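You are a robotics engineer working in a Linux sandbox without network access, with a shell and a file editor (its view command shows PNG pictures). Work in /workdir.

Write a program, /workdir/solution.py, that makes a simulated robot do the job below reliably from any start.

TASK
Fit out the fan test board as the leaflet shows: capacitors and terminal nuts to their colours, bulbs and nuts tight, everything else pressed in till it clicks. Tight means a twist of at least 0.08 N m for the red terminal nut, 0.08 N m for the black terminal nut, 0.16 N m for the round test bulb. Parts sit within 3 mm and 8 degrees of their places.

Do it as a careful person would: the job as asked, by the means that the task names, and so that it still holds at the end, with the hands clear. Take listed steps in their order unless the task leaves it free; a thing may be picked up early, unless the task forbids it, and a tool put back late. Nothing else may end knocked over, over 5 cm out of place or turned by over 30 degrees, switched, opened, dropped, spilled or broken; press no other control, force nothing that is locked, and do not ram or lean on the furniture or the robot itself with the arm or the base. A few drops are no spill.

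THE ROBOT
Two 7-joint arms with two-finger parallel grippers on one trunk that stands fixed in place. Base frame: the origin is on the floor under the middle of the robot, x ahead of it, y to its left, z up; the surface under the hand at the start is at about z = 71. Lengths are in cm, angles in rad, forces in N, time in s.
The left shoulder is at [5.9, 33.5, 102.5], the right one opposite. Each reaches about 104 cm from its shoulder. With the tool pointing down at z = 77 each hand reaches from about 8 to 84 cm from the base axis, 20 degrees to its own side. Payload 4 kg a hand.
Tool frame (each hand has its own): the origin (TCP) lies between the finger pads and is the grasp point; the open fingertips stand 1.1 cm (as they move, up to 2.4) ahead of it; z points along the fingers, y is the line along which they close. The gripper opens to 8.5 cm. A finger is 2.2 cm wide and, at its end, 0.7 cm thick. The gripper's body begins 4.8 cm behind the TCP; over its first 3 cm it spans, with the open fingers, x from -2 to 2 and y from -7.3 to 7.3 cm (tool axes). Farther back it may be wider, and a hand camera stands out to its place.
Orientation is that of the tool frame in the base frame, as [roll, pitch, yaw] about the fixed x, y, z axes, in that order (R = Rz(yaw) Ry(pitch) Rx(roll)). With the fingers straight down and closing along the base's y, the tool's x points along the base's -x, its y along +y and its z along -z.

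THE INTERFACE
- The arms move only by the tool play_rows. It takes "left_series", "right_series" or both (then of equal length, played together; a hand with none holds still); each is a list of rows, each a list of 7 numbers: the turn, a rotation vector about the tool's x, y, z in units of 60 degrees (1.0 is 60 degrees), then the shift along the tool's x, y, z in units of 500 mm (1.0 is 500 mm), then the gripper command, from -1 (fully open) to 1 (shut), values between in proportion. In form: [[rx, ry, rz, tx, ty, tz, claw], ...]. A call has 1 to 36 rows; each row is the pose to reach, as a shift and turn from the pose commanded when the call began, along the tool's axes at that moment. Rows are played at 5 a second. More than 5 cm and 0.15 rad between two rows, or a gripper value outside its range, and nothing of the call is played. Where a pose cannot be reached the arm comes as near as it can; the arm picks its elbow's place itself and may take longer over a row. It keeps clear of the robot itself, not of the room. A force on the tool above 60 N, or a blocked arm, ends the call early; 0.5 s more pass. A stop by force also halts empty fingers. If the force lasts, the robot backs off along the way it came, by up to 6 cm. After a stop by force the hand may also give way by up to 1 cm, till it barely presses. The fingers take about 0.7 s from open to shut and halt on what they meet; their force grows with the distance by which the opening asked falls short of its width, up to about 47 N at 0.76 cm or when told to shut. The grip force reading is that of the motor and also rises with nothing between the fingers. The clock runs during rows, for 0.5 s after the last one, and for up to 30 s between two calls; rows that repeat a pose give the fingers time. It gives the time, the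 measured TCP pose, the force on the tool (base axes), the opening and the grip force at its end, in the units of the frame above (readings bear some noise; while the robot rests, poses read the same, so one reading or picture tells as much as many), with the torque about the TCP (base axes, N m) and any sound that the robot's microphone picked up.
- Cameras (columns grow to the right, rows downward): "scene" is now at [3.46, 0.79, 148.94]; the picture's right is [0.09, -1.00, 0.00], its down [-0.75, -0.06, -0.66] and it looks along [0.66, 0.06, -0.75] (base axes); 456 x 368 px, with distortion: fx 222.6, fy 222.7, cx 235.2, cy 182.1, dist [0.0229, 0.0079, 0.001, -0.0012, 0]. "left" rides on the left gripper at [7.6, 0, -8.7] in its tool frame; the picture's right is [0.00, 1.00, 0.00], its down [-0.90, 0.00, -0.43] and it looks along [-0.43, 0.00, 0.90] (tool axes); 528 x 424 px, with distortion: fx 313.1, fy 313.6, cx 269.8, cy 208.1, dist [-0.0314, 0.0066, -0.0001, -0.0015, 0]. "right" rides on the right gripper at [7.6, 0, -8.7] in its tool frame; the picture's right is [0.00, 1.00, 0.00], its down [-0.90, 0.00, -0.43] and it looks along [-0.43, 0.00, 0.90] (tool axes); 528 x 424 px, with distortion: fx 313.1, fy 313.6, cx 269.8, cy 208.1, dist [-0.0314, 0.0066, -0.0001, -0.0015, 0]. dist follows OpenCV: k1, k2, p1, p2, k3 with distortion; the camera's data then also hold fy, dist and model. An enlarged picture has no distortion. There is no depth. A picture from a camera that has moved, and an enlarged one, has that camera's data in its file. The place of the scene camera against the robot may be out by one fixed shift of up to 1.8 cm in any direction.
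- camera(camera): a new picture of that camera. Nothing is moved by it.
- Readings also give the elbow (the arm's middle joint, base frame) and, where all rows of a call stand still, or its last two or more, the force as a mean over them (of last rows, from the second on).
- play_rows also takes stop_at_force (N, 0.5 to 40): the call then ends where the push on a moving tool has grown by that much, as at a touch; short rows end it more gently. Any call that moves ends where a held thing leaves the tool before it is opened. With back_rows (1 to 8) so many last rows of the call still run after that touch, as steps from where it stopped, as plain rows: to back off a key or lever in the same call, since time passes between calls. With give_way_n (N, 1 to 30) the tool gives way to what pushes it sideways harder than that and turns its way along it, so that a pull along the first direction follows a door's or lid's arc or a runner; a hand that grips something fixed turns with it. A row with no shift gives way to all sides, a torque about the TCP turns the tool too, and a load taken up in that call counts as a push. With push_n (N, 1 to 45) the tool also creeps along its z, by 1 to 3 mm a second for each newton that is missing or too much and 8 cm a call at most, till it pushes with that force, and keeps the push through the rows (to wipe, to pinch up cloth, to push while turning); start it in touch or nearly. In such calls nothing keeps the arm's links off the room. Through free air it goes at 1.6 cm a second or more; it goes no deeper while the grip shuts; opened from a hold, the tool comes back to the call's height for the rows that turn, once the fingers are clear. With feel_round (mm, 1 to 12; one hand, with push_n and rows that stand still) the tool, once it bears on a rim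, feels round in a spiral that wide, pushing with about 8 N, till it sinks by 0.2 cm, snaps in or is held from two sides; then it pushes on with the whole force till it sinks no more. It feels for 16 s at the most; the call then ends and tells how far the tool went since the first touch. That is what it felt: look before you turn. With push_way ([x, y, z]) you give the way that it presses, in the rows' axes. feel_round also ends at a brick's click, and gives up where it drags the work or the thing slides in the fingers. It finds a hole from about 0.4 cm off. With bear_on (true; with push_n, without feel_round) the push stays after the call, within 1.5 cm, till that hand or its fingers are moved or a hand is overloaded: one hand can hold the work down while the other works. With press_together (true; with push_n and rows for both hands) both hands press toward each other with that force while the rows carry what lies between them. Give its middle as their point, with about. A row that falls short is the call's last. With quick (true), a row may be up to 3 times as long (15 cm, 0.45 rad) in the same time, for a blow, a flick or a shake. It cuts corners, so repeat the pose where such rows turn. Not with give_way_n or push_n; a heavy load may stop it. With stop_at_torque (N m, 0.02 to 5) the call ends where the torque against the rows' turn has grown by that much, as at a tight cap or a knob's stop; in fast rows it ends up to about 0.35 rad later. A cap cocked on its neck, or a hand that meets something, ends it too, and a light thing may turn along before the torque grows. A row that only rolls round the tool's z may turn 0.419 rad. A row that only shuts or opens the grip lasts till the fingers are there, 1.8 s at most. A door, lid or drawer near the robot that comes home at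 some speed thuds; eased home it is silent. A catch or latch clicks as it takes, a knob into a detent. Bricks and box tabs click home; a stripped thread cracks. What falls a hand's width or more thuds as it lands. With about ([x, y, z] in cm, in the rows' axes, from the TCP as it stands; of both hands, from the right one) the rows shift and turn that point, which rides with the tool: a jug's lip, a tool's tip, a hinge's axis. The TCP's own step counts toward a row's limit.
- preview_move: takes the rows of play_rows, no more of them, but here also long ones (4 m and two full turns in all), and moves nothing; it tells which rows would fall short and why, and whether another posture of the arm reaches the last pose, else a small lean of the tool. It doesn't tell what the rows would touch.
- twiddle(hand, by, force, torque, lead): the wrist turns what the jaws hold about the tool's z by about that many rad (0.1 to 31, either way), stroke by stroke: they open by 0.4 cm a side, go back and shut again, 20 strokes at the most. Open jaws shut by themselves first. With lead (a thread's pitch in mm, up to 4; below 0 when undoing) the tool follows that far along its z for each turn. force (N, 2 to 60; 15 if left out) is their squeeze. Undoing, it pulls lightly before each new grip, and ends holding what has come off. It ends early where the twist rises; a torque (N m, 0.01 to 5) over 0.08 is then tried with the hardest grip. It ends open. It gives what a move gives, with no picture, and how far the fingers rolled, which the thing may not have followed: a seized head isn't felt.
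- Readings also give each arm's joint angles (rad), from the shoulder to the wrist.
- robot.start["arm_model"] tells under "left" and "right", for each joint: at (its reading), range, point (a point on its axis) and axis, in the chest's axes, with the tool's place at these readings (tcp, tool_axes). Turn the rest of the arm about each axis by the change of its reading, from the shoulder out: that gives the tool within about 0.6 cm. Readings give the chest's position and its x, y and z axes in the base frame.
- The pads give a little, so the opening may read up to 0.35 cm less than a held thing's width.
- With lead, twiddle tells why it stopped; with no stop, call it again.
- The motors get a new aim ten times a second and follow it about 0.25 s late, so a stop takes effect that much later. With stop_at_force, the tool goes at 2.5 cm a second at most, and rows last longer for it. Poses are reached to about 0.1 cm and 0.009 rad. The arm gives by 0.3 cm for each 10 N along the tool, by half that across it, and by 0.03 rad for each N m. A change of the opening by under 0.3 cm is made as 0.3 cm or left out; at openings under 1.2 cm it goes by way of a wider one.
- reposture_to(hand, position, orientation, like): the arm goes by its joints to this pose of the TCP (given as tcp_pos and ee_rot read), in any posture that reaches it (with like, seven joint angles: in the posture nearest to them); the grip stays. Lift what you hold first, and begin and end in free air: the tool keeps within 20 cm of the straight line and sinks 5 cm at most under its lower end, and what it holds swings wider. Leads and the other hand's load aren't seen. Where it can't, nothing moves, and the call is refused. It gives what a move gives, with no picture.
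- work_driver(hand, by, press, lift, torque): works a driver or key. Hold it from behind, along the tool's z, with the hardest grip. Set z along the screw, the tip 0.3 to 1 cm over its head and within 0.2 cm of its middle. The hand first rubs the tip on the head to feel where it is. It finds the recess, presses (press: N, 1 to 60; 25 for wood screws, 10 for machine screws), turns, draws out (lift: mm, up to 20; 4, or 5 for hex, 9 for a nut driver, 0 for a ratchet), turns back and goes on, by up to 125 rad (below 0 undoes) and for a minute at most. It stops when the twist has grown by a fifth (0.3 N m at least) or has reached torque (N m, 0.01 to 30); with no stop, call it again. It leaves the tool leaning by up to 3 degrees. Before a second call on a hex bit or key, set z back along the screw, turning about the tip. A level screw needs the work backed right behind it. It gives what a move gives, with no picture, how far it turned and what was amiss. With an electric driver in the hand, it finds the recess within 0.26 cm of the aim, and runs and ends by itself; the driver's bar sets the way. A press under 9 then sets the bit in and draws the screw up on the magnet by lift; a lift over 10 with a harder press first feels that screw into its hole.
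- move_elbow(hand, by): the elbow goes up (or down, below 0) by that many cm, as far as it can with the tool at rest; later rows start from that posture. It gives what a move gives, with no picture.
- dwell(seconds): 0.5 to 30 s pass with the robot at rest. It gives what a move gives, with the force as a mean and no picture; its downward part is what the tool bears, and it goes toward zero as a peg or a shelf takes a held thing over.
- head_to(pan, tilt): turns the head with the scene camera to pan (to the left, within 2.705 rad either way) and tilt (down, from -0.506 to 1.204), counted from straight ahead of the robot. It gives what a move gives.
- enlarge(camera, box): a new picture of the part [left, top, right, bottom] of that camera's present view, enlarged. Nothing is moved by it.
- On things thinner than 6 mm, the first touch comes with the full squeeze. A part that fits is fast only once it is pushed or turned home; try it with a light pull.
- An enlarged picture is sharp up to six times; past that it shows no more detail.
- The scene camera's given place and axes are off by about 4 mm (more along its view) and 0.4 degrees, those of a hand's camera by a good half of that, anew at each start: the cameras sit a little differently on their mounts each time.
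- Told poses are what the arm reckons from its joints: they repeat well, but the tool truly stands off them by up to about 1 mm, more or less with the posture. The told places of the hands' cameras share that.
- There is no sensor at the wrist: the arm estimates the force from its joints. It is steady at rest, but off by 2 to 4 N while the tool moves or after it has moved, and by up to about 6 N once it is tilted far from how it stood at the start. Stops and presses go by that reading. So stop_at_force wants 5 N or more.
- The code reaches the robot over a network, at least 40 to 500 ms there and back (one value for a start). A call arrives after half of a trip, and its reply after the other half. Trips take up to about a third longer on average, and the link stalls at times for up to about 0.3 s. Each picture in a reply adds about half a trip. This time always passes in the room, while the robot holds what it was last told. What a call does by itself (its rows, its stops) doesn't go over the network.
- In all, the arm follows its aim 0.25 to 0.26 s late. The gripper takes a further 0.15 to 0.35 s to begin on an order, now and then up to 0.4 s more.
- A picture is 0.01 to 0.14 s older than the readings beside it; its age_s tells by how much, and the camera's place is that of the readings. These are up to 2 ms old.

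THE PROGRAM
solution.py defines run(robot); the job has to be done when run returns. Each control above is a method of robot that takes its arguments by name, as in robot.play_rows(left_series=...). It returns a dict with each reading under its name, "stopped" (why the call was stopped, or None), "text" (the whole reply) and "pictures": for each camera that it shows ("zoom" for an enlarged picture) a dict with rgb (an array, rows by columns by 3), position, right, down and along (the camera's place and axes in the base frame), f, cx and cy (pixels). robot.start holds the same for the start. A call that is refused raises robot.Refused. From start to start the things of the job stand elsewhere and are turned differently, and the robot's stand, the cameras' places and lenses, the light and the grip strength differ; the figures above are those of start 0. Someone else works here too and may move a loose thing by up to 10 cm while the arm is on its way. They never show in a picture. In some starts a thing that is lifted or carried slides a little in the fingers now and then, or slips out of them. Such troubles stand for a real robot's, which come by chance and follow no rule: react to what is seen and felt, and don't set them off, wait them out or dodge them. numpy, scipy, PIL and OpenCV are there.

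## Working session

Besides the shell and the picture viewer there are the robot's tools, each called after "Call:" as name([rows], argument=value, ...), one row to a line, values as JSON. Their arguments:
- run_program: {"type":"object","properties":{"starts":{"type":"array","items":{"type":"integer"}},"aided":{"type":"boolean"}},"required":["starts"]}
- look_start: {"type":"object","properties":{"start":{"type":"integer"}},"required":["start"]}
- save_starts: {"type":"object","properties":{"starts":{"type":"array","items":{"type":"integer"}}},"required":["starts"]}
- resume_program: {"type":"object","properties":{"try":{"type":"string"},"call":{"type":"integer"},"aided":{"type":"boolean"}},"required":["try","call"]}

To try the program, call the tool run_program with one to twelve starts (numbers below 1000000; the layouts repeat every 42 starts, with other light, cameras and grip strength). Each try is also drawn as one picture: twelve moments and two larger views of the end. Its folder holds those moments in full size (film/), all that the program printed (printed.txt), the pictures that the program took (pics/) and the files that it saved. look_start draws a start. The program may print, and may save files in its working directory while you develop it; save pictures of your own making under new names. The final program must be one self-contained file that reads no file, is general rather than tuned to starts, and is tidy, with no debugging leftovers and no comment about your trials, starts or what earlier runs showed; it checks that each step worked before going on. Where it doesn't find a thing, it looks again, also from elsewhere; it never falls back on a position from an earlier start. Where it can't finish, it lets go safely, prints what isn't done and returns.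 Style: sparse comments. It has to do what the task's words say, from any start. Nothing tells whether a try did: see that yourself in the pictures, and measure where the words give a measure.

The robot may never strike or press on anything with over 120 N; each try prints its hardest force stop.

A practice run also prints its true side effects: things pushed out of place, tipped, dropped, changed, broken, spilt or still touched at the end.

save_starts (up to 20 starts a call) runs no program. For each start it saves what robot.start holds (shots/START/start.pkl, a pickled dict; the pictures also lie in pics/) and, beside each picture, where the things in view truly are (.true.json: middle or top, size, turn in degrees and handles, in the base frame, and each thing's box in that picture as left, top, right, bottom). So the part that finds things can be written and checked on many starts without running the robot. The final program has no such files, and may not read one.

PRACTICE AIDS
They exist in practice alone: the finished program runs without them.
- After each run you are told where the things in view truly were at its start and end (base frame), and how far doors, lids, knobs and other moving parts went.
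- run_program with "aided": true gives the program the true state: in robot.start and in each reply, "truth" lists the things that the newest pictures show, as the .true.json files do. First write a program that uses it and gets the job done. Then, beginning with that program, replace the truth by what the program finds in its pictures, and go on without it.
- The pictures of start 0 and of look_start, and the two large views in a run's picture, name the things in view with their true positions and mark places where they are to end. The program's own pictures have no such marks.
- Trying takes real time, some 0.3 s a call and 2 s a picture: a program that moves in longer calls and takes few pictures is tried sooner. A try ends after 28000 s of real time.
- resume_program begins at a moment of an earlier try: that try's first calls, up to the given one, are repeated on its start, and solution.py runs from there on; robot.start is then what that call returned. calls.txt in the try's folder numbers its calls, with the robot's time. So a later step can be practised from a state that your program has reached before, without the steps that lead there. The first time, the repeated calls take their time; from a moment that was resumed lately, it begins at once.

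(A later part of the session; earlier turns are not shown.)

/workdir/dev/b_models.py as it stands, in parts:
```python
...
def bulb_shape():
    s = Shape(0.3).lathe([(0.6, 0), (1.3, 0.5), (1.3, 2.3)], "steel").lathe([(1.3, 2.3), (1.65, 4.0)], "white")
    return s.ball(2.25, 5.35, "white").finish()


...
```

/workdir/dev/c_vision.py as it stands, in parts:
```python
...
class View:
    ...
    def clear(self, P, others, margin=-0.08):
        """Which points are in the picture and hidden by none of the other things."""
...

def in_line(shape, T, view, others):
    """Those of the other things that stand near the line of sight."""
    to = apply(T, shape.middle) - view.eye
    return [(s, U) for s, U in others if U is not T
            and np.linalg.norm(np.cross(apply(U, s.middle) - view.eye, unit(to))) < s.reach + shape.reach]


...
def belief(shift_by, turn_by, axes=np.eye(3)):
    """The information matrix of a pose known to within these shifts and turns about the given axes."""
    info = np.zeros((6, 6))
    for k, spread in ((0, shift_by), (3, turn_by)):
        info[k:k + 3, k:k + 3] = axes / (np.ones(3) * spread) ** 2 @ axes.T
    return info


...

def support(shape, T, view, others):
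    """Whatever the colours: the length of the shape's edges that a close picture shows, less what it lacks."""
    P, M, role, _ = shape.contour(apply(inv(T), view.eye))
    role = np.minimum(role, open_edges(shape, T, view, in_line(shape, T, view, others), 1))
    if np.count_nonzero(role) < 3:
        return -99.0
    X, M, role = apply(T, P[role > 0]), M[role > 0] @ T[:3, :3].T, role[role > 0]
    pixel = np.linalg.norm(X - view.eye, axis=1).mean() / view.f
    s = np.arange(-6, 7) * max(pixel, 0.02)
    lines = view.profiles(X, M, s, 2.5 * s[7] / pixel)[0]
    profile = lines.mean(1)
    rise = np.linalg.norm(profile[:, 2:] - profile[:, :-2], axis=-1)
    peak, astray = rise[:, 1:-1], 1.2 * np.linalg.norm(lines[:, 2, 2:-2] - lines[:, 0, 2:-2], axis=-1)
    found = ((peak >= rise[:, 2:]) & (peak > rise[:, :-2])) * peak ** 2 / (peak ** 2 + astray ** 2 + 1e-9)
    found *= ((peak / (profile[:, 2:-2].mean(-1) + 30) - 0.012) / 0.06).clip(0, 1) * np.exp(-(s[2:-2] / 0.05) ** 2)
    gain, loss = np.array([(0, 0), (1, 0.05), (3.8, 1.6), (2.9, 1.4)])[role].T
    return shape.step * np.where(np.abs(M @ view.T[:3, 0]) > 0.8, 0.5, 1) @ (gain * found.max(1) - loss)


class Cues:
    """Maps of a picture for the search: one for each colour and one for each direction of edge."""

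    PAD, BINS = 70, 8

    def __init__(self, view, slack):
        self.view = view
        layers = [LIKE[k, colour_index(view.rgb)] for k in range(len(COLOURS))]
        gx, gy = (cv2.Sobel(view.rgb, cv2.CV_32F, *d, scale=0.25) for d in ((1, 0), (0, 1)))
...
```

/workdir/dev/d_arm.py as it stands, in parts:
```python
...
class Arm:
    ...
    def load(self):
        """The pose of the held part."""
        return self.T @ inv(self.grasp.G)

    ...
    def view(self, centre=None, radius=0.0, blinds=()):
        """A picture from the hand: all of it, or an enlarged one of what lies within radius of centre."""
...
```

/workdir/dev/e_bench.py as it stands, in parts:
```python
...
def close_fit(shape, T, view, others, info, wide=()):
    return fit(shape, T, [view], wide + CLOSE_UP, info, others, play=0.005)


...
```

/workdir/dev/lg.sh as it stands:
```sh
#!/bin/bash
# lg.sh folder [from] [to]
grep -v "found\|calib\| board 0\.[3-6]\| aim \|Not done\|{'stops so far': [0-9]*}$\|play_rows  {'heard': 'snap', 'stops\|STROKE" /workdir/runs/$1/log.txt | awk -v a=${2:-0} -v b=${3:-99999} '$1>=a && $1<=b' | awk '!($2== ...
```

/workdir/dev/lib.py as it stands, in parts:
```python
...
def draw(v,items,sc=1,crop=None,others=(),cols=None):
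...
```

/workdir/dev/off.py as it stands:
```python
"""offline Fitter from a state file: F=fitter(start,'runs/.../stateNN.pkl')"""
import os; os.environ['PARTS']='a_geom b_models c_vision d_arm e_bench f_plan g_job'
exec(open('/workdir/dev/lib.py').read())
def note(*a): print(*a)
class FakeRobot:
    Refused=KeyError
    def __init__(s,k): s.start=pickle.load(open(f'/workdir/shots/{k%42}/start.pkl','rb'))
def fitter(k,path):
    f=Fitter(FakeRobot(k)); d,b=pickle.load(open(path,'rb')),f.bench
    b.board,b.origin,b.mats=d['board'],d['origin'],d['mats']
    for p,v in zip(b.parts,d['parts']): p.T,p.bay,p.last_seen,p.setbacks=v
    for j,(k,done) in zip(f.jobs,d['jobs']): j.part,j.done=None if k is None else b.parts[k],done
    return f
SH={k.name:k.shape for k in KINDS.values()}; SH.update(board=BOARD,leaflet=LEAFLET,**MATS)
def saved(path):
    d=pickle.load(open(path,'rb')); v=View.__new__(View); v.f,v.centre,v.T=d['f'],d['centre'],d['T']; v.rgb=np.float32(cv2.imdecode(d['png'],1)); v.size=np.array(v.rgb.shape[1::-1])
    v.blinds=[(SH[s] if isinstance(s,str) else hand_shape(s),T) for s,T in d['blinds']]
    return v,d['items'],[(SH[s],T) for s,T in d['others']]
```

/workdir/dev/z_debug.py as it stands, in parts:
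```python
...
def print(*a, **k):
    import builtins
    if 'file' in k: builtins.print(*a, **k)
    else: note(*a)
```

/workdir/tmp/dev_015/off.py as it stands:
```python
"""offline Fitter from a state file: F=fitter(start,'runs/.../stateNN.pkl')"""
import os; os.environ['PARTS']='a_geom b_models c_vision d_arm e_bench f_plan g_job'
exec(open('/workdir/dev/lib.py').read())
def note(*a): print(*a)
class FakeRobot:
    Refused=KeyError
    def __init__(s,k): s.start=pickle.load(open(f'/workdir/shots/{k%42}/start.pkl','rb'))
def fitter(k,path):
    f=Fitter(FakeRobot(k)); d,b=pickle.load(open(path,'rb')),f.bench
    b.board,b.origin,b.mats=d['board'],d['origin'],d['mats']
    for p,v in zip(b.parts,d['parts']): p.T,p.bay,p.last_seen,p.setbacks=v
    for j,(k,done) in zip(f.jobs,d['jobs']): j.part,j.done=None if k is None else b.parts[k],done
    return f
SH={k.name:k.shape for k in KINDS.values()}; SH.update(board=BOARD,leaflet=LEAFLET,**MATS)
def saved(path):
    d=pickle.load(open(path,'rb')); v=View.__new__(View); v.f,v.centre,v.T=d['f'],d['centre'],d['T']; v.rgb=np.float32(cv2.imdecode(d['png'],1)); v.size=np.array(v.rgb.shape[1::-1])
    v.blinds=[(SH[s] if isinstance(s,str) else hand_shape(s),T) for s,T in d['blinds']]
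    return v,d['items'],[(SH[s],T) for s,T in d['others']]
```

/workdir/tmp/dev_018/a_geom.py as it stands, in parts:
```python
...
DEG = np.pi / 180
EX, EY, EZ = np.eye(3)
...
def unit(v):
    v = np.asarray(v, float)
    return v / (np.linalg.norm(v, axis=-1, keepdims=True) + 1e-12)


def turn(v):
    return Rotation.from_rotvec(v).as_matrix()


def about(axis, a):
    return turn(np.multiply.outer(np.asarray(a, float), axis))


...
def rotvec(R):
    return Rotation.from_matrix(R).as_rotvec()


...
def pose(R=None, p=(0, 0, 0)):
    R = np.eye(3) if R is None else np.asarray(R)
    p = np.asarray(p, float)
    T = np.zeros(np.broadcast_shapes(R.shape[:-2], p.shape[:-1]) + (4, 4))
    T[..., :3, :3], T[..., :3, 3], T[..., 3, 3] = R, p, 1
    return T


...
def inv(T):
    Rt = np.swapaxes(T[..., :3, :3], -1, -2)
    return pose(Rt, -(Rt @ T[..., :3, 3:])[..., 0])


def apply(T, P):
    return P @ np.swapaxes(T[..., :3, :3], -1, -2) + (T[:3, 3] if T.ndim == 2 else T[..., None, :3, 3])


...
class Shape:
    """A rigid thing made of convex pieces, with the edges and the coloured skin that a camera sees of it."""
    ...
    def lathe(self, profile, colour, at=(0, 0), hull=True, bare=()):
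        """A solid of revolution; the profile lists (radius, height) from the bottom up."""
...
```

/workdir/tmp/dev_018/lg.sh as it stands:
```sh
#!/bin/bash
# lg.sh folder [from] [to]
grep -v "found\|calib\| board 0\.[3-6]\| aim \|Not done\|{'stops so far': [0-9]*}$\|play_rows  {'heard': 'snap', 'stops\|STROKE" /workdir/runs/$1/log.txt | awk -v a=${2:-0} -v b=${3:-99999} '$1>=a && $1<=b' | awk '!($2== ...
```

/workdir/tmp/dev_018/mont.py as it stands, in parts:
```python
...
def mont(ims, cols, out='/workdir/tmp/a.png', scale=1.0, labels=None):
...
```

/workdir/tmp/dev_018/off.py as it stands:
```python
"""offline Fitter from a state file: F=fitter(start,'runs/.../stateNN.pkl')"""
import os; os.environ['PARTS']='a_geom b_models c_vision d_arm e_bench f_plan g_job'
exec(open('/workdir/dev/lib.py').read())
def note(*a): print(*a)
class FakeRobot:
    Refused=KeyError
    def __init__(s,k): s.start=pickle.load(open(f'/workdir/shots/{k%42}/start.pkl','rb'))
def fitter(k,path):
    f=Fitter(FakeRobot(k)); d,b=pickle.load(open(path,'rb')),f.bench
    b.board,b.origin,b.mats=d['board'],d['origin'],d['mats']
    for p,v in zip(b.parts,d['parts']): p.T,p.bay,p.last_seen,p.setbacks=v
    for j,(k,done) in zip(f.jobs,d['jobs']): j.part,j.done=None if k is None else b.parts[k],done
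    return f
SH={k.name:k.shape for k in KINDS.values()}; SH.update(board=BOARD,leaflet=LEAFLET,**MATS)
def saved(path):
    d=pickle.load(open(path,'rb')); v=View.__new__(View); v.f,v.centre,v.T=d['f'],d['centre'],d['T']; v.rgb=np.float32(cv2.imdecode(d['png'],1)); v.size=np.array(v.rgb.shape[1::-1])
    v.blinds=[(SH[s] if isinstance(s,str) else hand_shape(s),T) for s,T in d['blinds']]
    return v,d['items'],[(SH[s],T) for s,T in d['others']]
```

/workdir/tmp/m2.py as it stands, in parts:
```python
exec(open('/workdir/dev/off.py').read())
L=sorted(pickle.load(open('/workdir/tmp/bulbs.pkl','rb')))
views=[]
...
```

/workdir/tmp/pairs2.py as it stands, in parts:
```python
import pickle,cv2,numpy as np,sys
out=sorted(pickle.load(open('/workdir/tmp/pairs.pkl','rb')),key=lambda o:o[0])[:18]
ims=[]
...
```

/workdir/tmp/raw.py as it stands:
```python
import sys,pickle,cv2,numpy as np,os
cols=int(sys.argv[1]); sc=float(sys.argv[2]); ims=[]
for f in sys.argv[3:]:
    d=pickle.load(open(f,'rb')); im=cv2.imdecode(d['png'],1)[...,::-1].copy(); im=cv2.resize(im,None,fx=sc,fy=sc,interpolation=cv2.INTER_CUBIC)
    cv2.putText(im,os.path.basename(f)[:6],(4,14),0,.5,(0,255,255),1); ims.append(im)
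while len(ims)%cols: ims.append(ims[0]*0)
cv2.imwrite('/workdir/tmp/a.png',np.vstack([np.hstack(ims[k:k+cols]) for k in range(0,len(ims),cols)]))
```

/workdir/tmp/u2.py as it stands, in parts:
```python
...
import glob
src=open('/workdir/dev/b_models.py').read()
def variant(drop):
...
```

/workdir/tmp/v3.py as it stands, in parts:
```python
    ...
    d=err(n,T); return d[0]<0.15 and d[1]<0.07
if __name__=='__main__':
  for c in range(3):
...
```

```bash
cd /workdir && python3 - <<'EOF'
import re
p='/workdir/dev/b_models.py'; s=open(p).read()
s=s.replace('''s = Shape(0.3).lathe([(0.6, 0), (1.3, 0.5), (1.3, 2.3)], "steel").lathe([(1.3, 2.3), (1.65, 4.0)], "white")''','''s = Shape(0.22).lathe([(0.45, 0), (1.3, 0.68), (1.3, 2.56)], "steel").lathe([(1.28, 2.56), (1.63, 3.9)], "white")''')
open(p,'w').write(s)
EOF
cat > tmp/b3.py <<'EOF'
exec(open('/workdir/dev/off.py').read())
import inspect
src=open('/workdir/dev/c_vision.py').read(); a=src.index('def support'); b=src.index('class Cues')
exec(src[a:b].replace('view, others):','view, others, doubt=1.0, tol=0.05):').replace('- loss)','- doubt*loss)').replace('/ 0.05) ** 2','/ tol) ** 2'))
sh=SH['bulb']; L=sorted(pickle.load(open('/workdir/tmp/bulbs.pkl','rb')),key=lambda l:l[1]); ims=[]; labs=[]
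n=0
for side,p in L:
    if 'hand' not in p or '020_' not in p: continue
    v,items,others=saved(p); T=items[0][1]; tool=v.blinds[0][1]
    if np.linalg.norm(apply(inv(tool)@T,sh.globe[1]))>1.8: continue
    n+=1
    if n%2: continue
    T=close_fit(sh,T,v,others,belief(0.4,0.01),(0.45,0.3)); c=apply(T,sh.globe[1])
    lat=np.cross(tool[:3,1],T[:3,2]); t0=time.time()
    G=[(a,b) for a in np.arange(-39,40,1.5) for b in (0,-3,3,-6,6,-9,9,-12,12) if b==0 or a%3==0]
    Ts=[pose(None,c)@pose(turn(tool[:3,1]*a*DEG+lat*b*DEG))@pose(None,-c)@T for a,b in G]
    s=np.array([support(sh,U,v,others,float(sys.argv[1]),0.08)-0.08*abs(a)-0.1*abs(b) for U,(a,b) in zip(Ts,G)])
    k=s.argmax(); far=[x for x,g in zip(s,G) if np.hypot(g[0]-G[k][0],g[1]-G[k][1])>7]
    v.rgb=255*(v.rgb.clip(0,255)/255)**0.7
    ims.append(draw(v,[(sh,Ts[k])],210,crop=(apply(Ts[k],2.6*EZ),2.9))); labs.append('%s %s %.1f'%(p[23:35].replace('/dbg/',' '),np.int32(G[k]),s[k]-max(far)))
print(time.time()-t0,len(ims))
mont(ims,6,labels=labs)
EOF
OMP_NUM_THREADS=1 python3 tmp/b3.py 0.25
```

```text
0.8439557552337646 35
```

View /workdir/tmp/a.png

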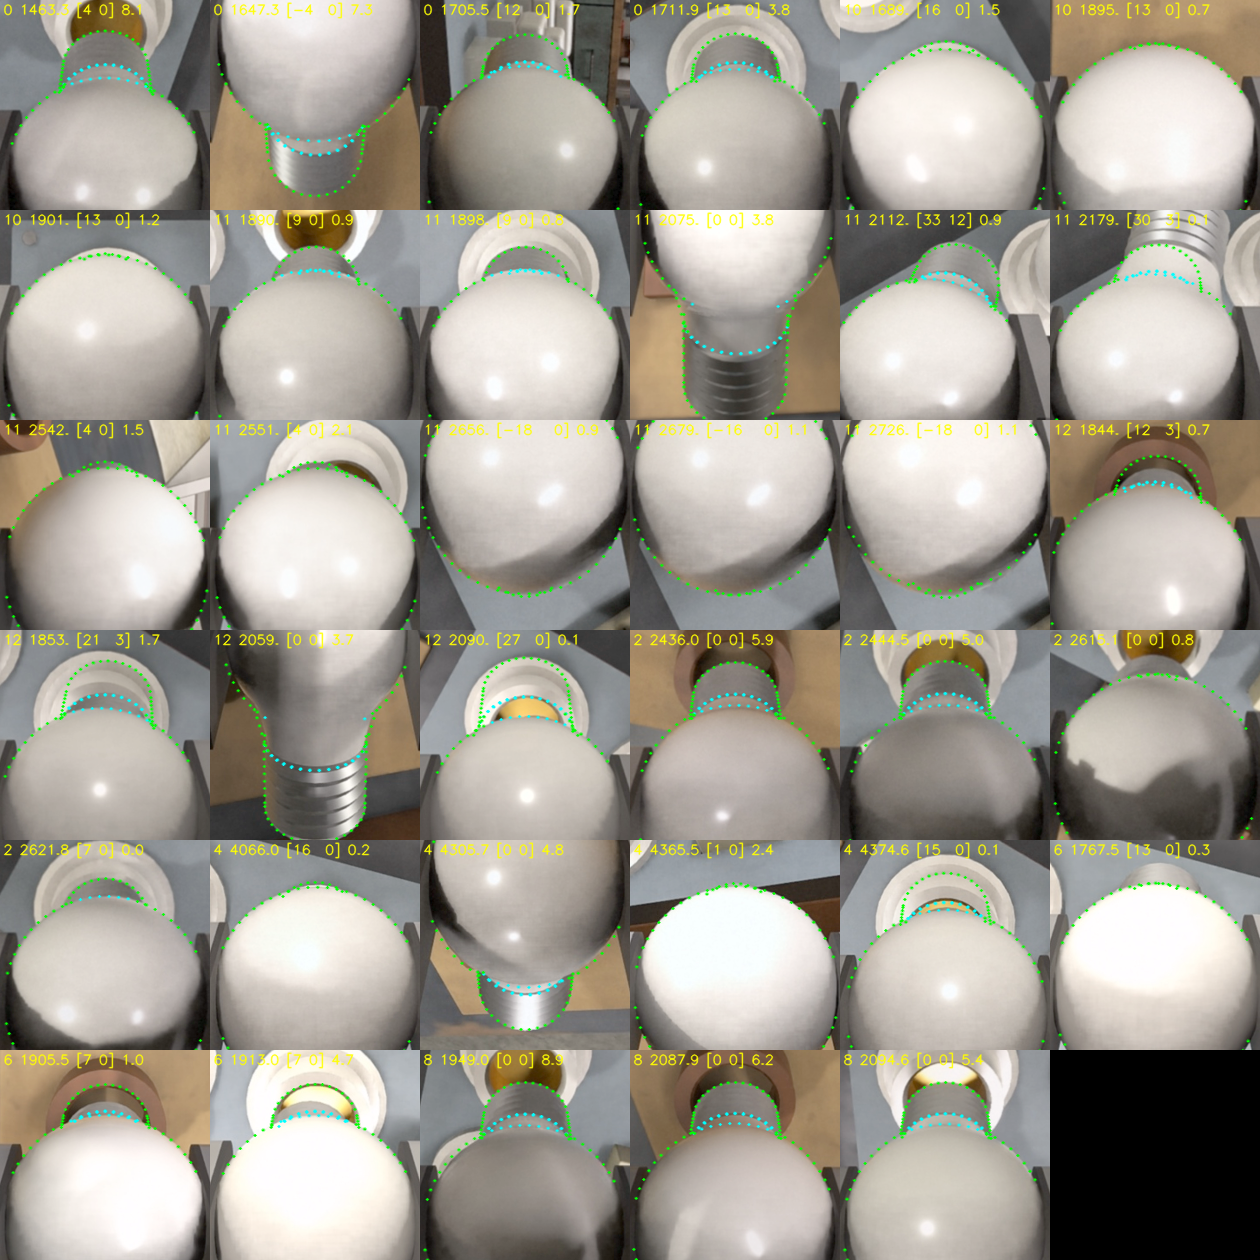

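```bash
cd /workdir && for s in 0 2 4 6 8 10 11 12; do awk -v s=$s '/=====/{k=$4; if($5!="at")k=$5; sl=""} /SLID/{sl=sl"S"} /TOUCH/{n[k]++; t=$0} /FELT/{print s,k,sl,t,$0} /THUMB/{th[k]++} /PUSHED.*True/{pu[k]++}' runs/020_start$s/log.txt | sed 's/  */ /g' | cut -c1-120; done; cat runs/020_start*/log.txt | awk '/=====/{k=$4; if($5!="at")k=$5} /TOUCH/{n[k]++} /FELT/{f[k]++} /THUMB.*True/{th[k]++}  /THUMB.*False/{tf[k]++} /PUSHED.*True/{pu[k]++} END{for(k in n)print k,n[k],"felt",f[k]+0,"pushed",pu[k]+0,"thumb ok",th[k]+0,"thumb fail",tf[k]+0}'; W=150 dev/lg.sh 020_start2 1082 1800 | grep -v "board\|sees" | head -70
```

```text
0 capacitor 588.5 TOUCH yellow capacitor -0.37 of 1.3 [-0.07 0.13] 605.3 FELT -0.87 [-0.27 0.05]
0 capacitor 668.0 TOUCH blue capacitor -0.32 of 1.3 [ 0.02 -0.01] 676.3 FELT -0.37 [-0.13 0.14]
0 capacitor 683.1 TOUCH blue capacitor -0.31 of 1.3 [ 0.03 -0.02] 692.3 FELT -0.73 [-0.26 0.18]
0 bulb SSSSS 1717.0 TOUCH bulb -0.28 of 2.15 [-0.03 0.02] 1727.5 FELT -1.21 [-0.32 -0.08]
2 regulator 432.2 TOUCH regulator -0.08 of 1.1 [0.04 0.02] 452.2 FELT -0.79 [-0.09 -0.02]
2 capacitor 724.7 TOUCH yellow capacitor -0.41 of 1.3 [ 0.03 -0.08] 744.9 FELT -0.88 [-0.02 -0.08]
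2 capacitor 829.7 TOUCH blue capacitor -0.48 of 1.3 [-0.02 -0.02] 849.9 FELT -1.13 [-0.02 0.02]
2 fuse SSSSSS 1168.7 TOUCH fuse 0.05 of 1.1 [0.03 0.04] 1182.0 FELT -0.01 [-0.95 -0.54]
2 fuse SSSSSS 1191.2 TOUCH fuse 0.06 of 1.1 [0.02 0.09] 1203.4 FELT -0.03 [-0.5 -0.9]
2 fuse SSSSSS 1212.4 TOUCH fuse 0.06 of 1.1 [ 0.07 -0.03] 1232.5 FELT -0.0 [ 0.13 -0.34]
2 fuse SSSSSS 1254.8 TOUCH fuse 0.06 of 1.1 [ 0.09 -0.04] 1268.5 FELT -0.0 [-0.62 -0.78]
2 fuse SSSSSS 1277.8 TOUCH fuse 0.16 of 1.1 [0.04 0.05] 1298.0 FELT -0.01 [ 0.37 -0.59]
2 fuse SSSSSS 1306.7 TOUCH fuse 0.12 of 1.1 [0.03 0.06] 1326.9 FELT -0.07 [ 0.02 -0.23]
2 fuse SSSSSS 1445.2 TOUCH fuse 0.06 of 1.1 [ 0.06 -0.02] 1465.4 FELT 0.01 [ 0.1 -0.25]
2 fuse SSSSSS 1474.1 TOUCH fuse 0.04 of 1.1 [ 0.08 -0.08] 1490.0 FELT -0.04 [ 1.02 -0.25]
2 fuse SSSSSS 1498.8 TOUCH fuse 0.09 of 1.1 [-0.02 0.04] 1518.9 FELT -0.03 [ 0.81 -0.92]
2 fuse SSSSSS 1533.9 TOUCH fuse 0.14 of 1.1 [0. 0.01] 1554.1 FELT -0.01 [-0.54 -0.33]
2 fuse SSSSSS 1562.6 TOUCH fuse 0.14 of 1.1 [-0.05 0.07] 1582.7 FELT -0.04 [-0.75 -0.82]
2 fuse SSSSSS 1591.2 TOUCH fuse 0.13 of 1.1 [ 0.01 -0.02] 1609.4 FELT -0.03 [-1.07 -1.07]
2 bulb S 2629.2 TOUCH bulb -0.6 of 2.15 [0.03 0.05] 2637.7 FELT -1.29 [-0.14 0.1 ]
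4 rocker 250.8 TOUCH rocker -0.04 of 1.1 [0.03 0.06] 266.1 FELT -0.76 [-0.02 -0.15]
4 rocker 329.8 TOUCH rocker 0.02 of 1.1 [ 0.01 -0.09] 344.8 FELT -0.44 [ 0.05 -0.01]
4 capacitor 718.5 TOUCH yellow capacitor -0.07 of 1.3 [0.02 0.12] 723.9 FELT -0.7 [-0.06 0.19]
4 capacitor 792.8 TOUCH blue capacitor -0.33 of 1.3 [0.03 0.09] 807.0 FELT -0.78 [-0.21 0.14]
4 capacitor S 849.5 TOUCH green capacitor -0.03 of 1.3 [0.02 0.01] 859.7 FELT -0.84 [-0.03 0.31]
4 fuse SSSSSSSS 1027.3 TOUCH fuse 0.61 of 1.1 [ 0.05 -0.06] 1046.9 FELT 0.62 [0.14 0.1 ]
4 fuse SSSSSSSS 1053.8 TOUCH fuse 0.64 of 1.1 [0.11 0.08] 1073.4 FELT 0.59 [0.2 0.44]
4 fuse SSSSSSSS 1080.5 TOUCH fuse 0.6 of 1.1 [0.01 0. ] 1100.1 FELT 0.5 [-0.42 0.49]
4 bulb S 4075.2 TOUCH bulb -0.67 of 2.15 [-0.02 -0.02] 4082.4 FELT -1.32 [-0.18 0.12]
6 capacitor 832.5 TOUCH blue capacitor -0.0 of 1.3 [0.02 0.06] 839.0 FELT -0.75 [-0.18 0.24]
6 capacitor 923.6 TOUCH green capacitor -0.04 of 1.3 [ 0.06 -0.04] 934.1 FELT -0.81 [-0.1 0.36]
6 fuse 1068.5 TOUCH fuse -0.27 of 1.1 [0.06 0.04] 1078.4 FELT -0.33 [-0.05 -0.1 ]
6 fuse S 1165.8 TOUCH fuse 0.36 of 1.1 [-0.02 0.04] 1177.3 FELT 0.33 [-0.28 -0.29]
6 fuse S 1183.8 TOUCH fuse 0.35 of 1.1 [0.05 0.01] 1194.4 FELT 0.37 [-0.31 -0.61]
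6 fuse S 1201.1 TOUCH fuse 0.32 of 1.1 [0.02 0. ] 1215.0 FELT -0.35 [-0.52 -0.07]
6 link S 1306.7 TOUCH link -0.03 of 1.05 [-0.03 0.04] 1318.0 FELT -1.0 [ 0. -0.15]
6 bulb S 1776.1 TOUCH bulb -0.42 of 2.15 [ 0.05 -0.01] 1788.6 FELT -3.2 [0.32 0.33]
8 capacitor 677.6 TOUCH blue capacitor -0.41 of 1.3 [-0.01 -0.01] 696.9 FELT -0.87 [-0.02 0.04]
10 rocker S 232.4 TOUCH rocker -0.15 of 1.1 [-0.01 -0.02] 244.8 FELT -0.52 [-0.34 0.07]
10 capacitor S 756.1 TOUCH yellow capacitor 0.01 of 1.3 [ 0.06 -0.08] 765.2 FELT -0.85 [-0.08 0.32]
10 capacitor 865.3 TOUCH blue capacitor -0.45 of 1.3 [ 0.13 -0.05] 878.8 FELT -0.85 [-0.08 0.05]
10 capacitor 946.6 TOUCH green capacitor -0.43 of 1.3 [0.04 0.08] 959.9 FELT -0.84 [-0.01 0.03]
10 fuse S 998.7 TOUCH fuse -0.19 of 1.1 [-0.01 0.06] 1006.7 FELT -0.77 [-0.1 -0.16]
10 fuse 1036.3 TOUCH fuse 0.09 of 1.1 [0.03 0. ] 1041.4 FELT -0.54 [ 0.14 -0.01]
10 fuse S 1109.1 TOUCH fuse 0.05 of 1.1 [0.06 0.02] 1128.5 FELT 0.02 [-0.44 -0. ]
10 fuse S 1134.8 TOUCH fuse 0.01 of 1.1 [-0.05 0.02] 1145.7 FELT -0.59 [-0.59 -0.01]
10 bulb 1907.2 TOUCH bulb -0.74 of 2.15 [ 0.04 -0.05] 1912.1 FELT -1.27 [ 0.05 -0.01]
11 capacitor 949.8 TOUCH blue capacitor -0.37 of 1.3 [0.03 0.05] 963.9 FELT -0.86 [-0.14 0.26]
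11 capacitor 1057.4 TOUCH green capacitor -0.38 of 1.3 [-0.03 0.02] 1071.5 FELT -0.84 [-0.14 0.25]
11 fuse 1155.5 TOUCH fuse 0.01 of 1.1 [ 0.02 -0.02] 1168.3 FELT -0.69 [-0.14 0.06]
11 fuse 1239.5 TOUCH fuse 0.04 of 1.1 [ 0.09 -0.06] 1246.9 FELT -0.56 [0.03 0.1 ]
11 bulb S 1906.0 TOUCH bulb -0.68 of 2.15 [ 0.01 -0.22] 1914.7 FELT -1.28 [ 0.15 -0.05]
11 bulb SSSS 2559.7 TOUCH bulb -0.48 of 2.15 [ 0.17 -0.06] 2570.2 FELT -1.21 [0.35 0.24]
11 bulb SSSS 2667.3 TOUCH bulb -0.38 of 2.15 [ 0. -0.08] 2676.4 FELT -0.51 [0.39 0.94]
11 bulb SSSS 2686.2 TOUCH bulb -0.28 of 2.15 [0.02 0. ] 2696.6 FELT -0.4 [0.48 0.77]
11 bulb SSSS 2706.2 TOUCH bulb -0.4 of 2.15 [ 0.07 -0.11] 2719.4 FELT -0.45 [0.5 0.99]
11 bulb SSSS 2736.2 TOUCH bulb -0.42 of 2.15 [ 0.03 -0.09] 2746.7 FELT -1.08 [-0.29 -0.86]
12 capacitor S 698.8 TOUCH white capacitor -0.39 of 1.3 [ 0.03 -0.05] 718.6 FELT -0.92 [-0.14 0.08]
12 capacitor S 988.6 TOUCH green capacitor -0.31 of 1.3 [0.02 0.02] 1005.2 FELT -0.77 [-0.39 -0.19]
12 link 1363.2 TOUCH link 0.14 of 1.05 [-0. 0.04] 1369.0 FELT -0.86 [0.17 0.02]
12 bulb S 1860.0 TOUCH bulb -0.62 of 2.15 [-0.05 0. ] 1867.0 FELT -1.3 [-0.06 0.03]
12 bulb S 2101.5 TOUCH bulb -0.74 of 2.15 [-0.05 0.08] 2106.8 FELT -1.26 [-0.07 0.01]
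rocker 32 felt 3 pushed 18 thumb ok 14 thumb fail 0
nut 15 felt 0 pushed 0 thumb ok 0 thumb fail 0
capacitor 33 felt 18 pushed 28 thumb ok 4 thumb fail 0
bulb 22 felt 13 pushed 0 thumb ok 0 thumb fail 0
link 16 felt 2 pushed 11 thumb ok 5 thumb fail 0
regulator 8 felt 1 pushed 5 thumb ok 3 thumb fail 1
lens 8 felt 0 pushed 8 thumb ok 0 thumb fail 0
knob 8 felt 0 pushed 6 thumb ok 2 thumb fail 0
fuse 53 felt 25 pushed 22 thumb ok 2 thumb fail 8
 1082.9 SETBACK the fuse is not in its place
 1097.6 inspect [48.34 17.8 71.01] missing ['fuse']
 1097.6 > pick left 3.5 w 4.6 ([41.9, 47.5, 74.4]), 'tilt', 8) 0.5
 1117.4 > hand over right 3.2 w 2.0 0.5
 1151.2 in hand 0.19 [5.5 5.5 6.1] [ 0.08 -0. 0.09] [-0. -0.1 -0. ] 
 1151.2 > insert right 1.1 w 2.0 ([48.3, 17.8, 79.7]), 'tilt', 0) 0.5
 1168.7 TOUCH fuse 0.05 of 1.1 [0.03 0.04]
 1179.4 ! right play_rows {'the right tool went since the first touch': [-0.82, -0.57, -0.06]}
 1182.0 FELT -0.01 [-0.95 -0.54]
 1191.2 TOUCH fuse 0.06 of 1.1 [0.02 0.09]
 1200.9 ! right play_rows {'the right tool went since the first touch': [-0.32, -1.0, -0.05]}
 1203.4 FELT -0.03 [-0.5 -0.9]
 1212.4 TOUCH fuse 0.06 of 1.1 [ 0.07 -0.03]
 1230.0 ! right play_rows {'the right tool went since the first touch': [0.1, -0.3, -0.08]}
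 1232.5 FELT -0.0 [ 0.13 -0.34]
 1233.6 SETBACK the fuse does not go in
 1236.7 PULL rose 0.49 [-0.3 1.3 -0.2]
 1237.9 > insert right 1.1 w 2.0 ([48.4, 17.7, 79.6]), 'tilt', 0) 0.5
 1254.8 TOUCH fuse 0.06 of 1.1 [ 0.09 -0.04]
 1266.0 ! right play_rows {'the right tool went since the first touch': [-0.55, -0.79, -0.11]}
 1268.5 FELT -0.0 [-0.62 -0.78]
 1277.8 TOUCH fuse 0.16 of 1.1 [0.04 0.05]
 1295.4 ! right play_rows {'the right tool went since the first touch': [0.61, -0.65, -0.13]}
 1298.0 FELT -0.01 [ 0.37 -0.59]
 1306.7 TOUCH fuse 0.12 of 1.1 [0.03 0.06]
 1324.3 ! right play_rows {'the right tool went since the first touch': [0.03, -0.29, -0.16]}
 1326.9 FELT -0.07 [ 0.02 -0.23]
 1328.1 SETBACK the fuse does not go in
 1331.0 PULL rose 0.52 [ 0.4 -0.3 -2.2]
 1375.3 inspect [37.68 15.99 71.02] missing ['fuse']
 1375.3 > pick right 3.7 w 4.6 ([37.8, 13.9, 73.7]), 'tilt', 3) 0.5
 1398.3 > hand over left 3.3 w 2.0 0.5
 1431.7 > insert left 1.1 w 2.0 ([48.3, 17.9, 79.6]), 'tilt', 0) 0.5
 1445.2 TOUCH fuse 0.06 of 1.1 [ 0.06 -0.02]
 1462.8 ! left play_rows {'the left tool went since the first touch': [0.33, -0.16, -0.06]}
 1465.4 FELT 0.01 [ 0.1 -0.25]
 1474.1 TOUCH fuse 0.04 of 1.1 [ 0.08 -0.08]
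 1487.4 ! left play_rows {'the left tool went since the first touch': [1.09, -0.08, -0.02]}
 1490.0 FELT -0.04 [ 1.02 -0.25]
 1498.8 TOUCH fuse 0.09 of 1.1 [-0.02 0.04]
 1516.4 ! left play_rows {'the left tool went since the first touch': [0.99, -0.77, -0.13]}
 1518.9 FELT -0.03 [ 0.81 -0.92]
 1520.0 SETBACK the fuse does not go in
 1522.5 > insert left 1.1 w 2.0 ([48.3, 18. , 79.6]), 'tilt', 0) 0.5
 1533.9 TOUCH fuse 0.14 of 1.1 [0. 0.01]
 1551.5 ! left play_rows {'the left tool went since the first touch': [-0.45, -0.56, -0.13]}
 1554.1 FELT -0.01 [-0.54 -0.33]
 1562.6 TOUCH fuse 0.14 of 1.1 [-0.05 0.07]
 1580.2 ! left play_rows {'the left tool went since the first touch': [-0.48, -0.99, -0.16]}
 1582.7 FELT -0.04 [-0.75 -0.82]
 1591.2 TOUCH fuse 0.13 of 1.1 [ 0.01 -0.02]
 1606.9 ! left play_rows {'the left tool went since the first touch': [-0.94, -0.9, 0.0]}
 1609.4 FELT -0.03 [-1.07 -1.07]
 1610.5 SETBACK the fuse does not go in
 1646.4 inspect [37.57 15.91 71.01] missing []
 1646.4 > pick left 5.1 w 2.0 ([51.1, 20.1, 80. ]), 'tilt', 13) 0.5
 1667.1 SETBACK the fingers missed the fuse
 1684.2 inspect [51.28 20.04 71.01] missing []
 1684.2 > pick left 4.2 w 1.2 ([51.4, 21.4, 80.2]), 'tilt', 25) 0.5
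 1702.5 > insert left 2.3 w 1.2 ([48.3, 18. , 80.9]), 'tilt', 0) 0.5
 1716.7 TOUCH fuse -0.51 of 1.1 [ 0.06 -0.01]
 1719.2 PUSHED fuse [ 0.04 -0. 0. ] 1.26 True [-3.9 1.7 23.8]
 1725.5 > pick right 4.8 w 4.6 ([37.7, 18.2, 73.7]), 'tilt', 2) 0.5
 1744.9 > hand over left 4.5 w 1.2 0.5
 1756.3 in hand 0.19 [13.7 14.3 14.4] [ 0. -0. -0.01] [ 0. -0.1 0. ] 
 1786.8 in hand 0.12 [3.5 3.5 3. ] [-0.01 0.03 -0.01] [ 0. -0. 0.2] 
 1786.8 > insert left 2.2 w 1.2 ([48.4, 22.2, 80.8]), 'tilt', 0) 0.5
 1794.3 in hand 0.41 [0.4 0.3 5.8] [0.09 0.03 0.29] [0. 4.3 0.2] SLID
 1794.3 > insert left 2.3 w 1.2 ([48.2, 22.1, 81.1]), 'tilt', 4) 0.5
```

```bash
cd /workdir && cat > tmp/tr.py <<'EOF'
exec(open('/workdir/dev/off.py').read())
def edge_field(view):
    light = cv2.GaussianBlur(np.log(view.rgb + 20), (0, 0), 1.0)
    gx, gy = (cv2.Sobel(light, cv2.CV_32F, *d, scale=0.125) for d in ((1, 0), (0, 1)))
    xx, xy, yy = (gx * gx).sum(2), (gx * gy).sum(2), (gy * gy).sum(2)
    return np.dstack([xx - yy, 2 * xy]) / (xx + yy + 0.015 ** 2)[..., None]
def entry(shape,eye,rays,grow):
    best=np.full(len(rays),np.inf)
    for h in shape.hulls:
        d,v=h[:,:3]@eye+h[:,3]-grow, rays@h[:,:3].T
        t=-d/np.where(np.abs(v)<1e-9,1e-9,v)
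        a,b=np.where(v<0,t,0).max(1),np.where(v>=0,t,99).min(1)
        best=np.where(a<b,np.minimum(best,a),best)
    return best
def track(shape,T0,v0,v1,step=3):
    f0,f1=edge_field(v0),edge_field(v1)
    y,x=np.nonzero(np.linalg.norm(f0,axis=2)>0.35); k=np.random.default_rng(0).permutation(len(x))[:9000]; x,y=x[k],y[k]
    rays=unit(np.c_[(np.c_[x,y]-v0.centre)/v0.f,np.ones(len(x))]); U=inv(T0)@v0.T
    d=entry(shape,U[:3,3],rays@U[:3,:3].T,0.05); ok=np.isfinite(d)
    P=(rays[ok]*(d[ok,None]+0.05)); x,y=x[ok],y[ok]
    ok=v0.clear(apply(v0.T,P),[],-0.1); P,a=P[ok][:900],f0[y[ok],x[ok]][:900]
    c=apply(inv(v0.T)@T0,shape.middle); along=unit(c*(0,1,1)); across=np.cross(EX,along)
    TH,D,S=np.arange(-20,21,2.),np.arange(-0.9,1.21,0.15),np.arange(-1.2,1.201,0.03)
    sc=np.zeros((len(TH),len(D),len(S)))
    for i,th in enumerate(TH):
        Q=np.float32((P-c)@about(EX,th*DEG).T+c+(D[:,None,None]*along+S[:,None]*across)[:,:,None])
        uv=(Q[...,:2]/Q[...,2:]*v1.f+v1.centre).astype(np.float32).reshape(-1,len(P),2)
        sc[i]=np.einsum('npk,pk->n',cv2.remap(f1,uv,None,cv2.INTER_LINEAR),a).reshape(len(D),len(S))/(a**2).sum()
    i,j,k=np.unravel_index(sc.argmax(),sc.shape)
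    return sc,(TH[i],D[j],S[k]),(D[j]*along+S[k]*across),sc[10,6,39:42].max()
if __name__=='__main__':
  out=sorted(pickle.load(open('/workdir/tmp/pairs.pkl','rb')),key=lambda o:o[0])
  for o in out[:20]+out[40::60]:
    v0,it0,_=saved(o[4]); v1,it1,_=saved(o[5]); t0=time.time()
    sc,m,d,stay=track(SH[o[3]],it0[0][1],v0,v1); tool0,tool1=v0.blinds[0][1],v1.blinds[0][1]; C=(inv(tool0)@v0.T)[:3,:3]
    A,B=inv(tool0)@it0[0][1],inv(tool1)@it1[0][1]; mid=SH[o[3]].middle
    print(o[5][14:36],o[3][:7],'max %.2f stay %.2f'%(sc.max(),stay),'th',m[0],'d',(C@d)[[0,2]],'| model',(apply(B,mid)-apply(A,mid))[[0,2]],round(rotvec(B[:3,:3]@A[:3,:3].T)[1]/DEG),'| down',-tool0[2,[0,2]].round(1),-tool1[2,[0,2]].round(1))
  print(time.time()-t0)
EOF
OMP_NUM_THREADS=1 python3 tmp/tr.py; python3 tmp/raw.py 3 0.6 $(ls runs/020_start2/dbg/{107,116,143,164,168}*{board,inspect}.pkl 2>/dev/null | awk 'NR%2==1' | head -6)
```

```text
020_start12/dbg/0259.9 rocker max 0.27 stay -0.01 th 0.0 d [0.12 0.29] | model [0.13 0.24] 0 | down [0. 1.] [0.4 0.5]
018_start9/dbg/0644.5_ black n max 0.19 stay 0.08 th 18.0 d [ 0.7  -0.43] | model [0.09 0.14] 0 | down [0. 1.] [-0.  1.]
018_start9/dbg/0600.6_ black n max 0.29 stay 0.12 th 0.0 d [ 0.18 -0.05] | model [0.07 0.08] 0 | down [-0.  1.] [-0.  1.]
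020_start6/dbg/1261.5_ link max 0.57 stay 0.27 th -2.0 d [0.3 0.2] | model [0.24 0.28] 1 | down [-0.  1.] [0.4 0.3]
020_start10/dbg/1519.9 black n max 0.30 stay 0.18 th 0.0 d [ 0.04 -0.16] | model [-0.04 -0.07] 0 | down [0. 1.] [-0.  1.]
018_start17/dbg/0534.0 red nut max 0.38 stay 0.24 th -18.0 d [ 0.6  -0.67] | model [0.02 0.08] 0 | down [-0.  1.] [-0.2  1. ]
020_start6/dbg/0983.2_ fuse max 0.76 stay 0.36 th 2.0 d [0.03 0.77] | model [0.06 0.69] 3 | down [0. 1.] [0. 1.]
020_start2/dbg/1048.8_ fuse max 0.48 stay 0.26 th 0.0 d [0.01 0.38] | model [-0.09  0.58] 1 | down [0. 1.] [-0.3  0.9]
020_start6/dbg/1060.3_ fuse max 0.40 stay 0.24 th 0.0 d [-0.11  0.65] | model [0.07 0.08] 0 | down [0.9 0.3] [0. 1.]
018_start17/dbg/0529.0 red nut max 0.33 stay 0.24 th -14.0 d [0.05 0.04] | model [-0.15  0.29] -12 | down [-0.  1.] [-0.  1.]
020_start4/dbg/1048.7_ fuse max 0.83 stay 0.69 th 0.0 d [-0.07 -0.05] | model [-0.04 -0.07] 0 | down [-0.3  1. ] [-0.3  1. ]
020_start12/dbg/1355.0 link max 0.58 stay 0.52 th 2.0 d [0.1  0.07] | model [0.03 0.05] 0 | down [0.9 0.4] [-0.  1.]
020_start2/dbg/1794.3_ fuse max 0.42 stay 0.36 th 4.0 d [0.12 0.25] | model [0.09 0.29] 4 | down [0.8 0.6] [0. 1.]
020_start4/dbg/1109.3_ fuse max 0.76 stay 0.68 th 2.0 d [-0.02 -0.02] | model [-0.04 -0.06] 0 | down [-0.3  1. ] [-0.3  1. ]
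020_start11/dbg/2179.3 bulb max 0.74 stay 0.65 th 0.0 d [-0.07 -0.06] | model [-0.04 -0.09] 0 | down [-0.6  0.8] [-0.6  0.8]
018_start17/dbg/0573.5 red nut max 0.36 stay 0.29 th 8.0 d [ 0.19 -0.05] | model [0.04 0.11] 0 | down [-0.1  1. ] [0. 1.]
018_start15/dbg/0216.7 bulb max 0.79 stay 0.66 th 0.0 d [0.07 0.05] | model [-0.    0.05] -2 | down [-0.5  0.9] [-0.5  0.9]
020_start6/dbg/1152.0_ fuse max 0.30 stay 0.20 th 18.0 d [ 1.05 -0.37] | model [0.09 0.32] -9 | down [0.3 0.3] [0. 1.]
020_start12/dbg/0660.8 white c max 0.34 stay 0.25 th 4.0 d [ 0.16 -0.26] | model [ 0.03 -0.06] 1 | down [-0.1  1. ] [-0.8  0.6]
018_start15/dbg/0559.4 bulb max 0.78 stay 0.72 th 0.0 d [ 0.05 -0.15] | model [ 0.01 -0.05] 1 | down [-0.7  0.7] [-0.7  0.7]
020_start2/dbg/1158.5_ fuse max 0.41 stay 0.41 th 0.0 d [-0.02 -0.02] | model [0.01 0.01] 0 | down [0.  0.3] [-0.  1.]
018_start14/dbg/0671.6 link max 0.63 stay 0.63 th 0.0 d [0. 0.] | model [-0.    0.03] 0 | down [-0.  1.] [0. 1.]
018_start5/dbg/0284.3_ white c max 0.50 stay 0.50 th 0.0 d [0. 0.] | model [0. 0.] 0 | down [0.1 0.6] [-0.3  1. ]
020_start0/dbg/1003.5_ link max 0.39 stay 0.37 th 0.0 d [ 0.09 -0.12] | model [ 0.03 -0.02] 0 | down [-0.  1.] [-0.7  0.7]
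020_start10/dbg/1220.9 link max 0.80 stay 0.80 th 0.0 d [0. 0.] | model [-0.01  0.01] 0 | down [0. 1.] [0. 1.]
020_start11/dbg/1452.6 red nut max 0.44 stay 0.44 th 0.0 d [0. 0.] | model [-0.  0.] 0 | down [0. 1.] [0. 1.]
020_start12/dbg/1287.1 fuse max 0.86 stay 0.86 th 0.0 d [0. 0.] | model [-0.01  0.02] 0 | down [0. 1.] [0. 1.]
020_start2/dbg/1244.5_ fuse max 0.59 stay 0.58 th 0.0 d [ 0.06 -0.14] | model [ 0.   -0.01] 0 | down [0. 1.] [0. 1.]
020_start4/dbg/0756.0_ blue ca max 0.53 stay 0.53 th 0.0 d [0. 0.] | model [-0. -0.] 0 | down [-0.3  1. ] [-0.8  0.6]
020_start4/dbg/2302.3_ black n max 0.25 stay 0.25 th 0.0 d [0. 0.] | model [ 0.02 -0.03] 0 | down [-0.  1.] [-0.  1.]
020_start8/dbg/0128.2_ rocker max 0.47 stay 0.46 th 0.0 d [ 0.09 -0.12] | model [ 0.04 -0.03] 0 | down [0. 1.] [0.7 0.7]
020_start8/dbg/1474.0_ fuse max 0.63 stay 0.61 th 2.0 d [0.02 0.02] | model [-0.    0.02] 0 | down [-0.3  0.8] [0. 1.]
0.7702102661132812Traceback (most recent call last):
  File "/workdir/tmp/raw.py", line 7, in <module>
    cv2.imwrite('/workdir/tmp/a.png',np.vstack([np.hstack(ims[k:k+cols]) for k in range(0,len(ims),cols)]))
                                                ~~~~~~~~~^^^^^^^^^^^^^^^
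    return _nx.concatenate(arrs, 1, dtype=dtype, casting=casting)
           ~~~~~~~~~~~~~~~^^^^^^^^^^^^^^^^^^^^^^^^^^^^^^^^^^^^^^^
ValueError: all the input array dimensions except for the concatenation axis must match exactly, but along dimension 0, the array at index 0 has size 255 and the array at index 2 has size 254
```

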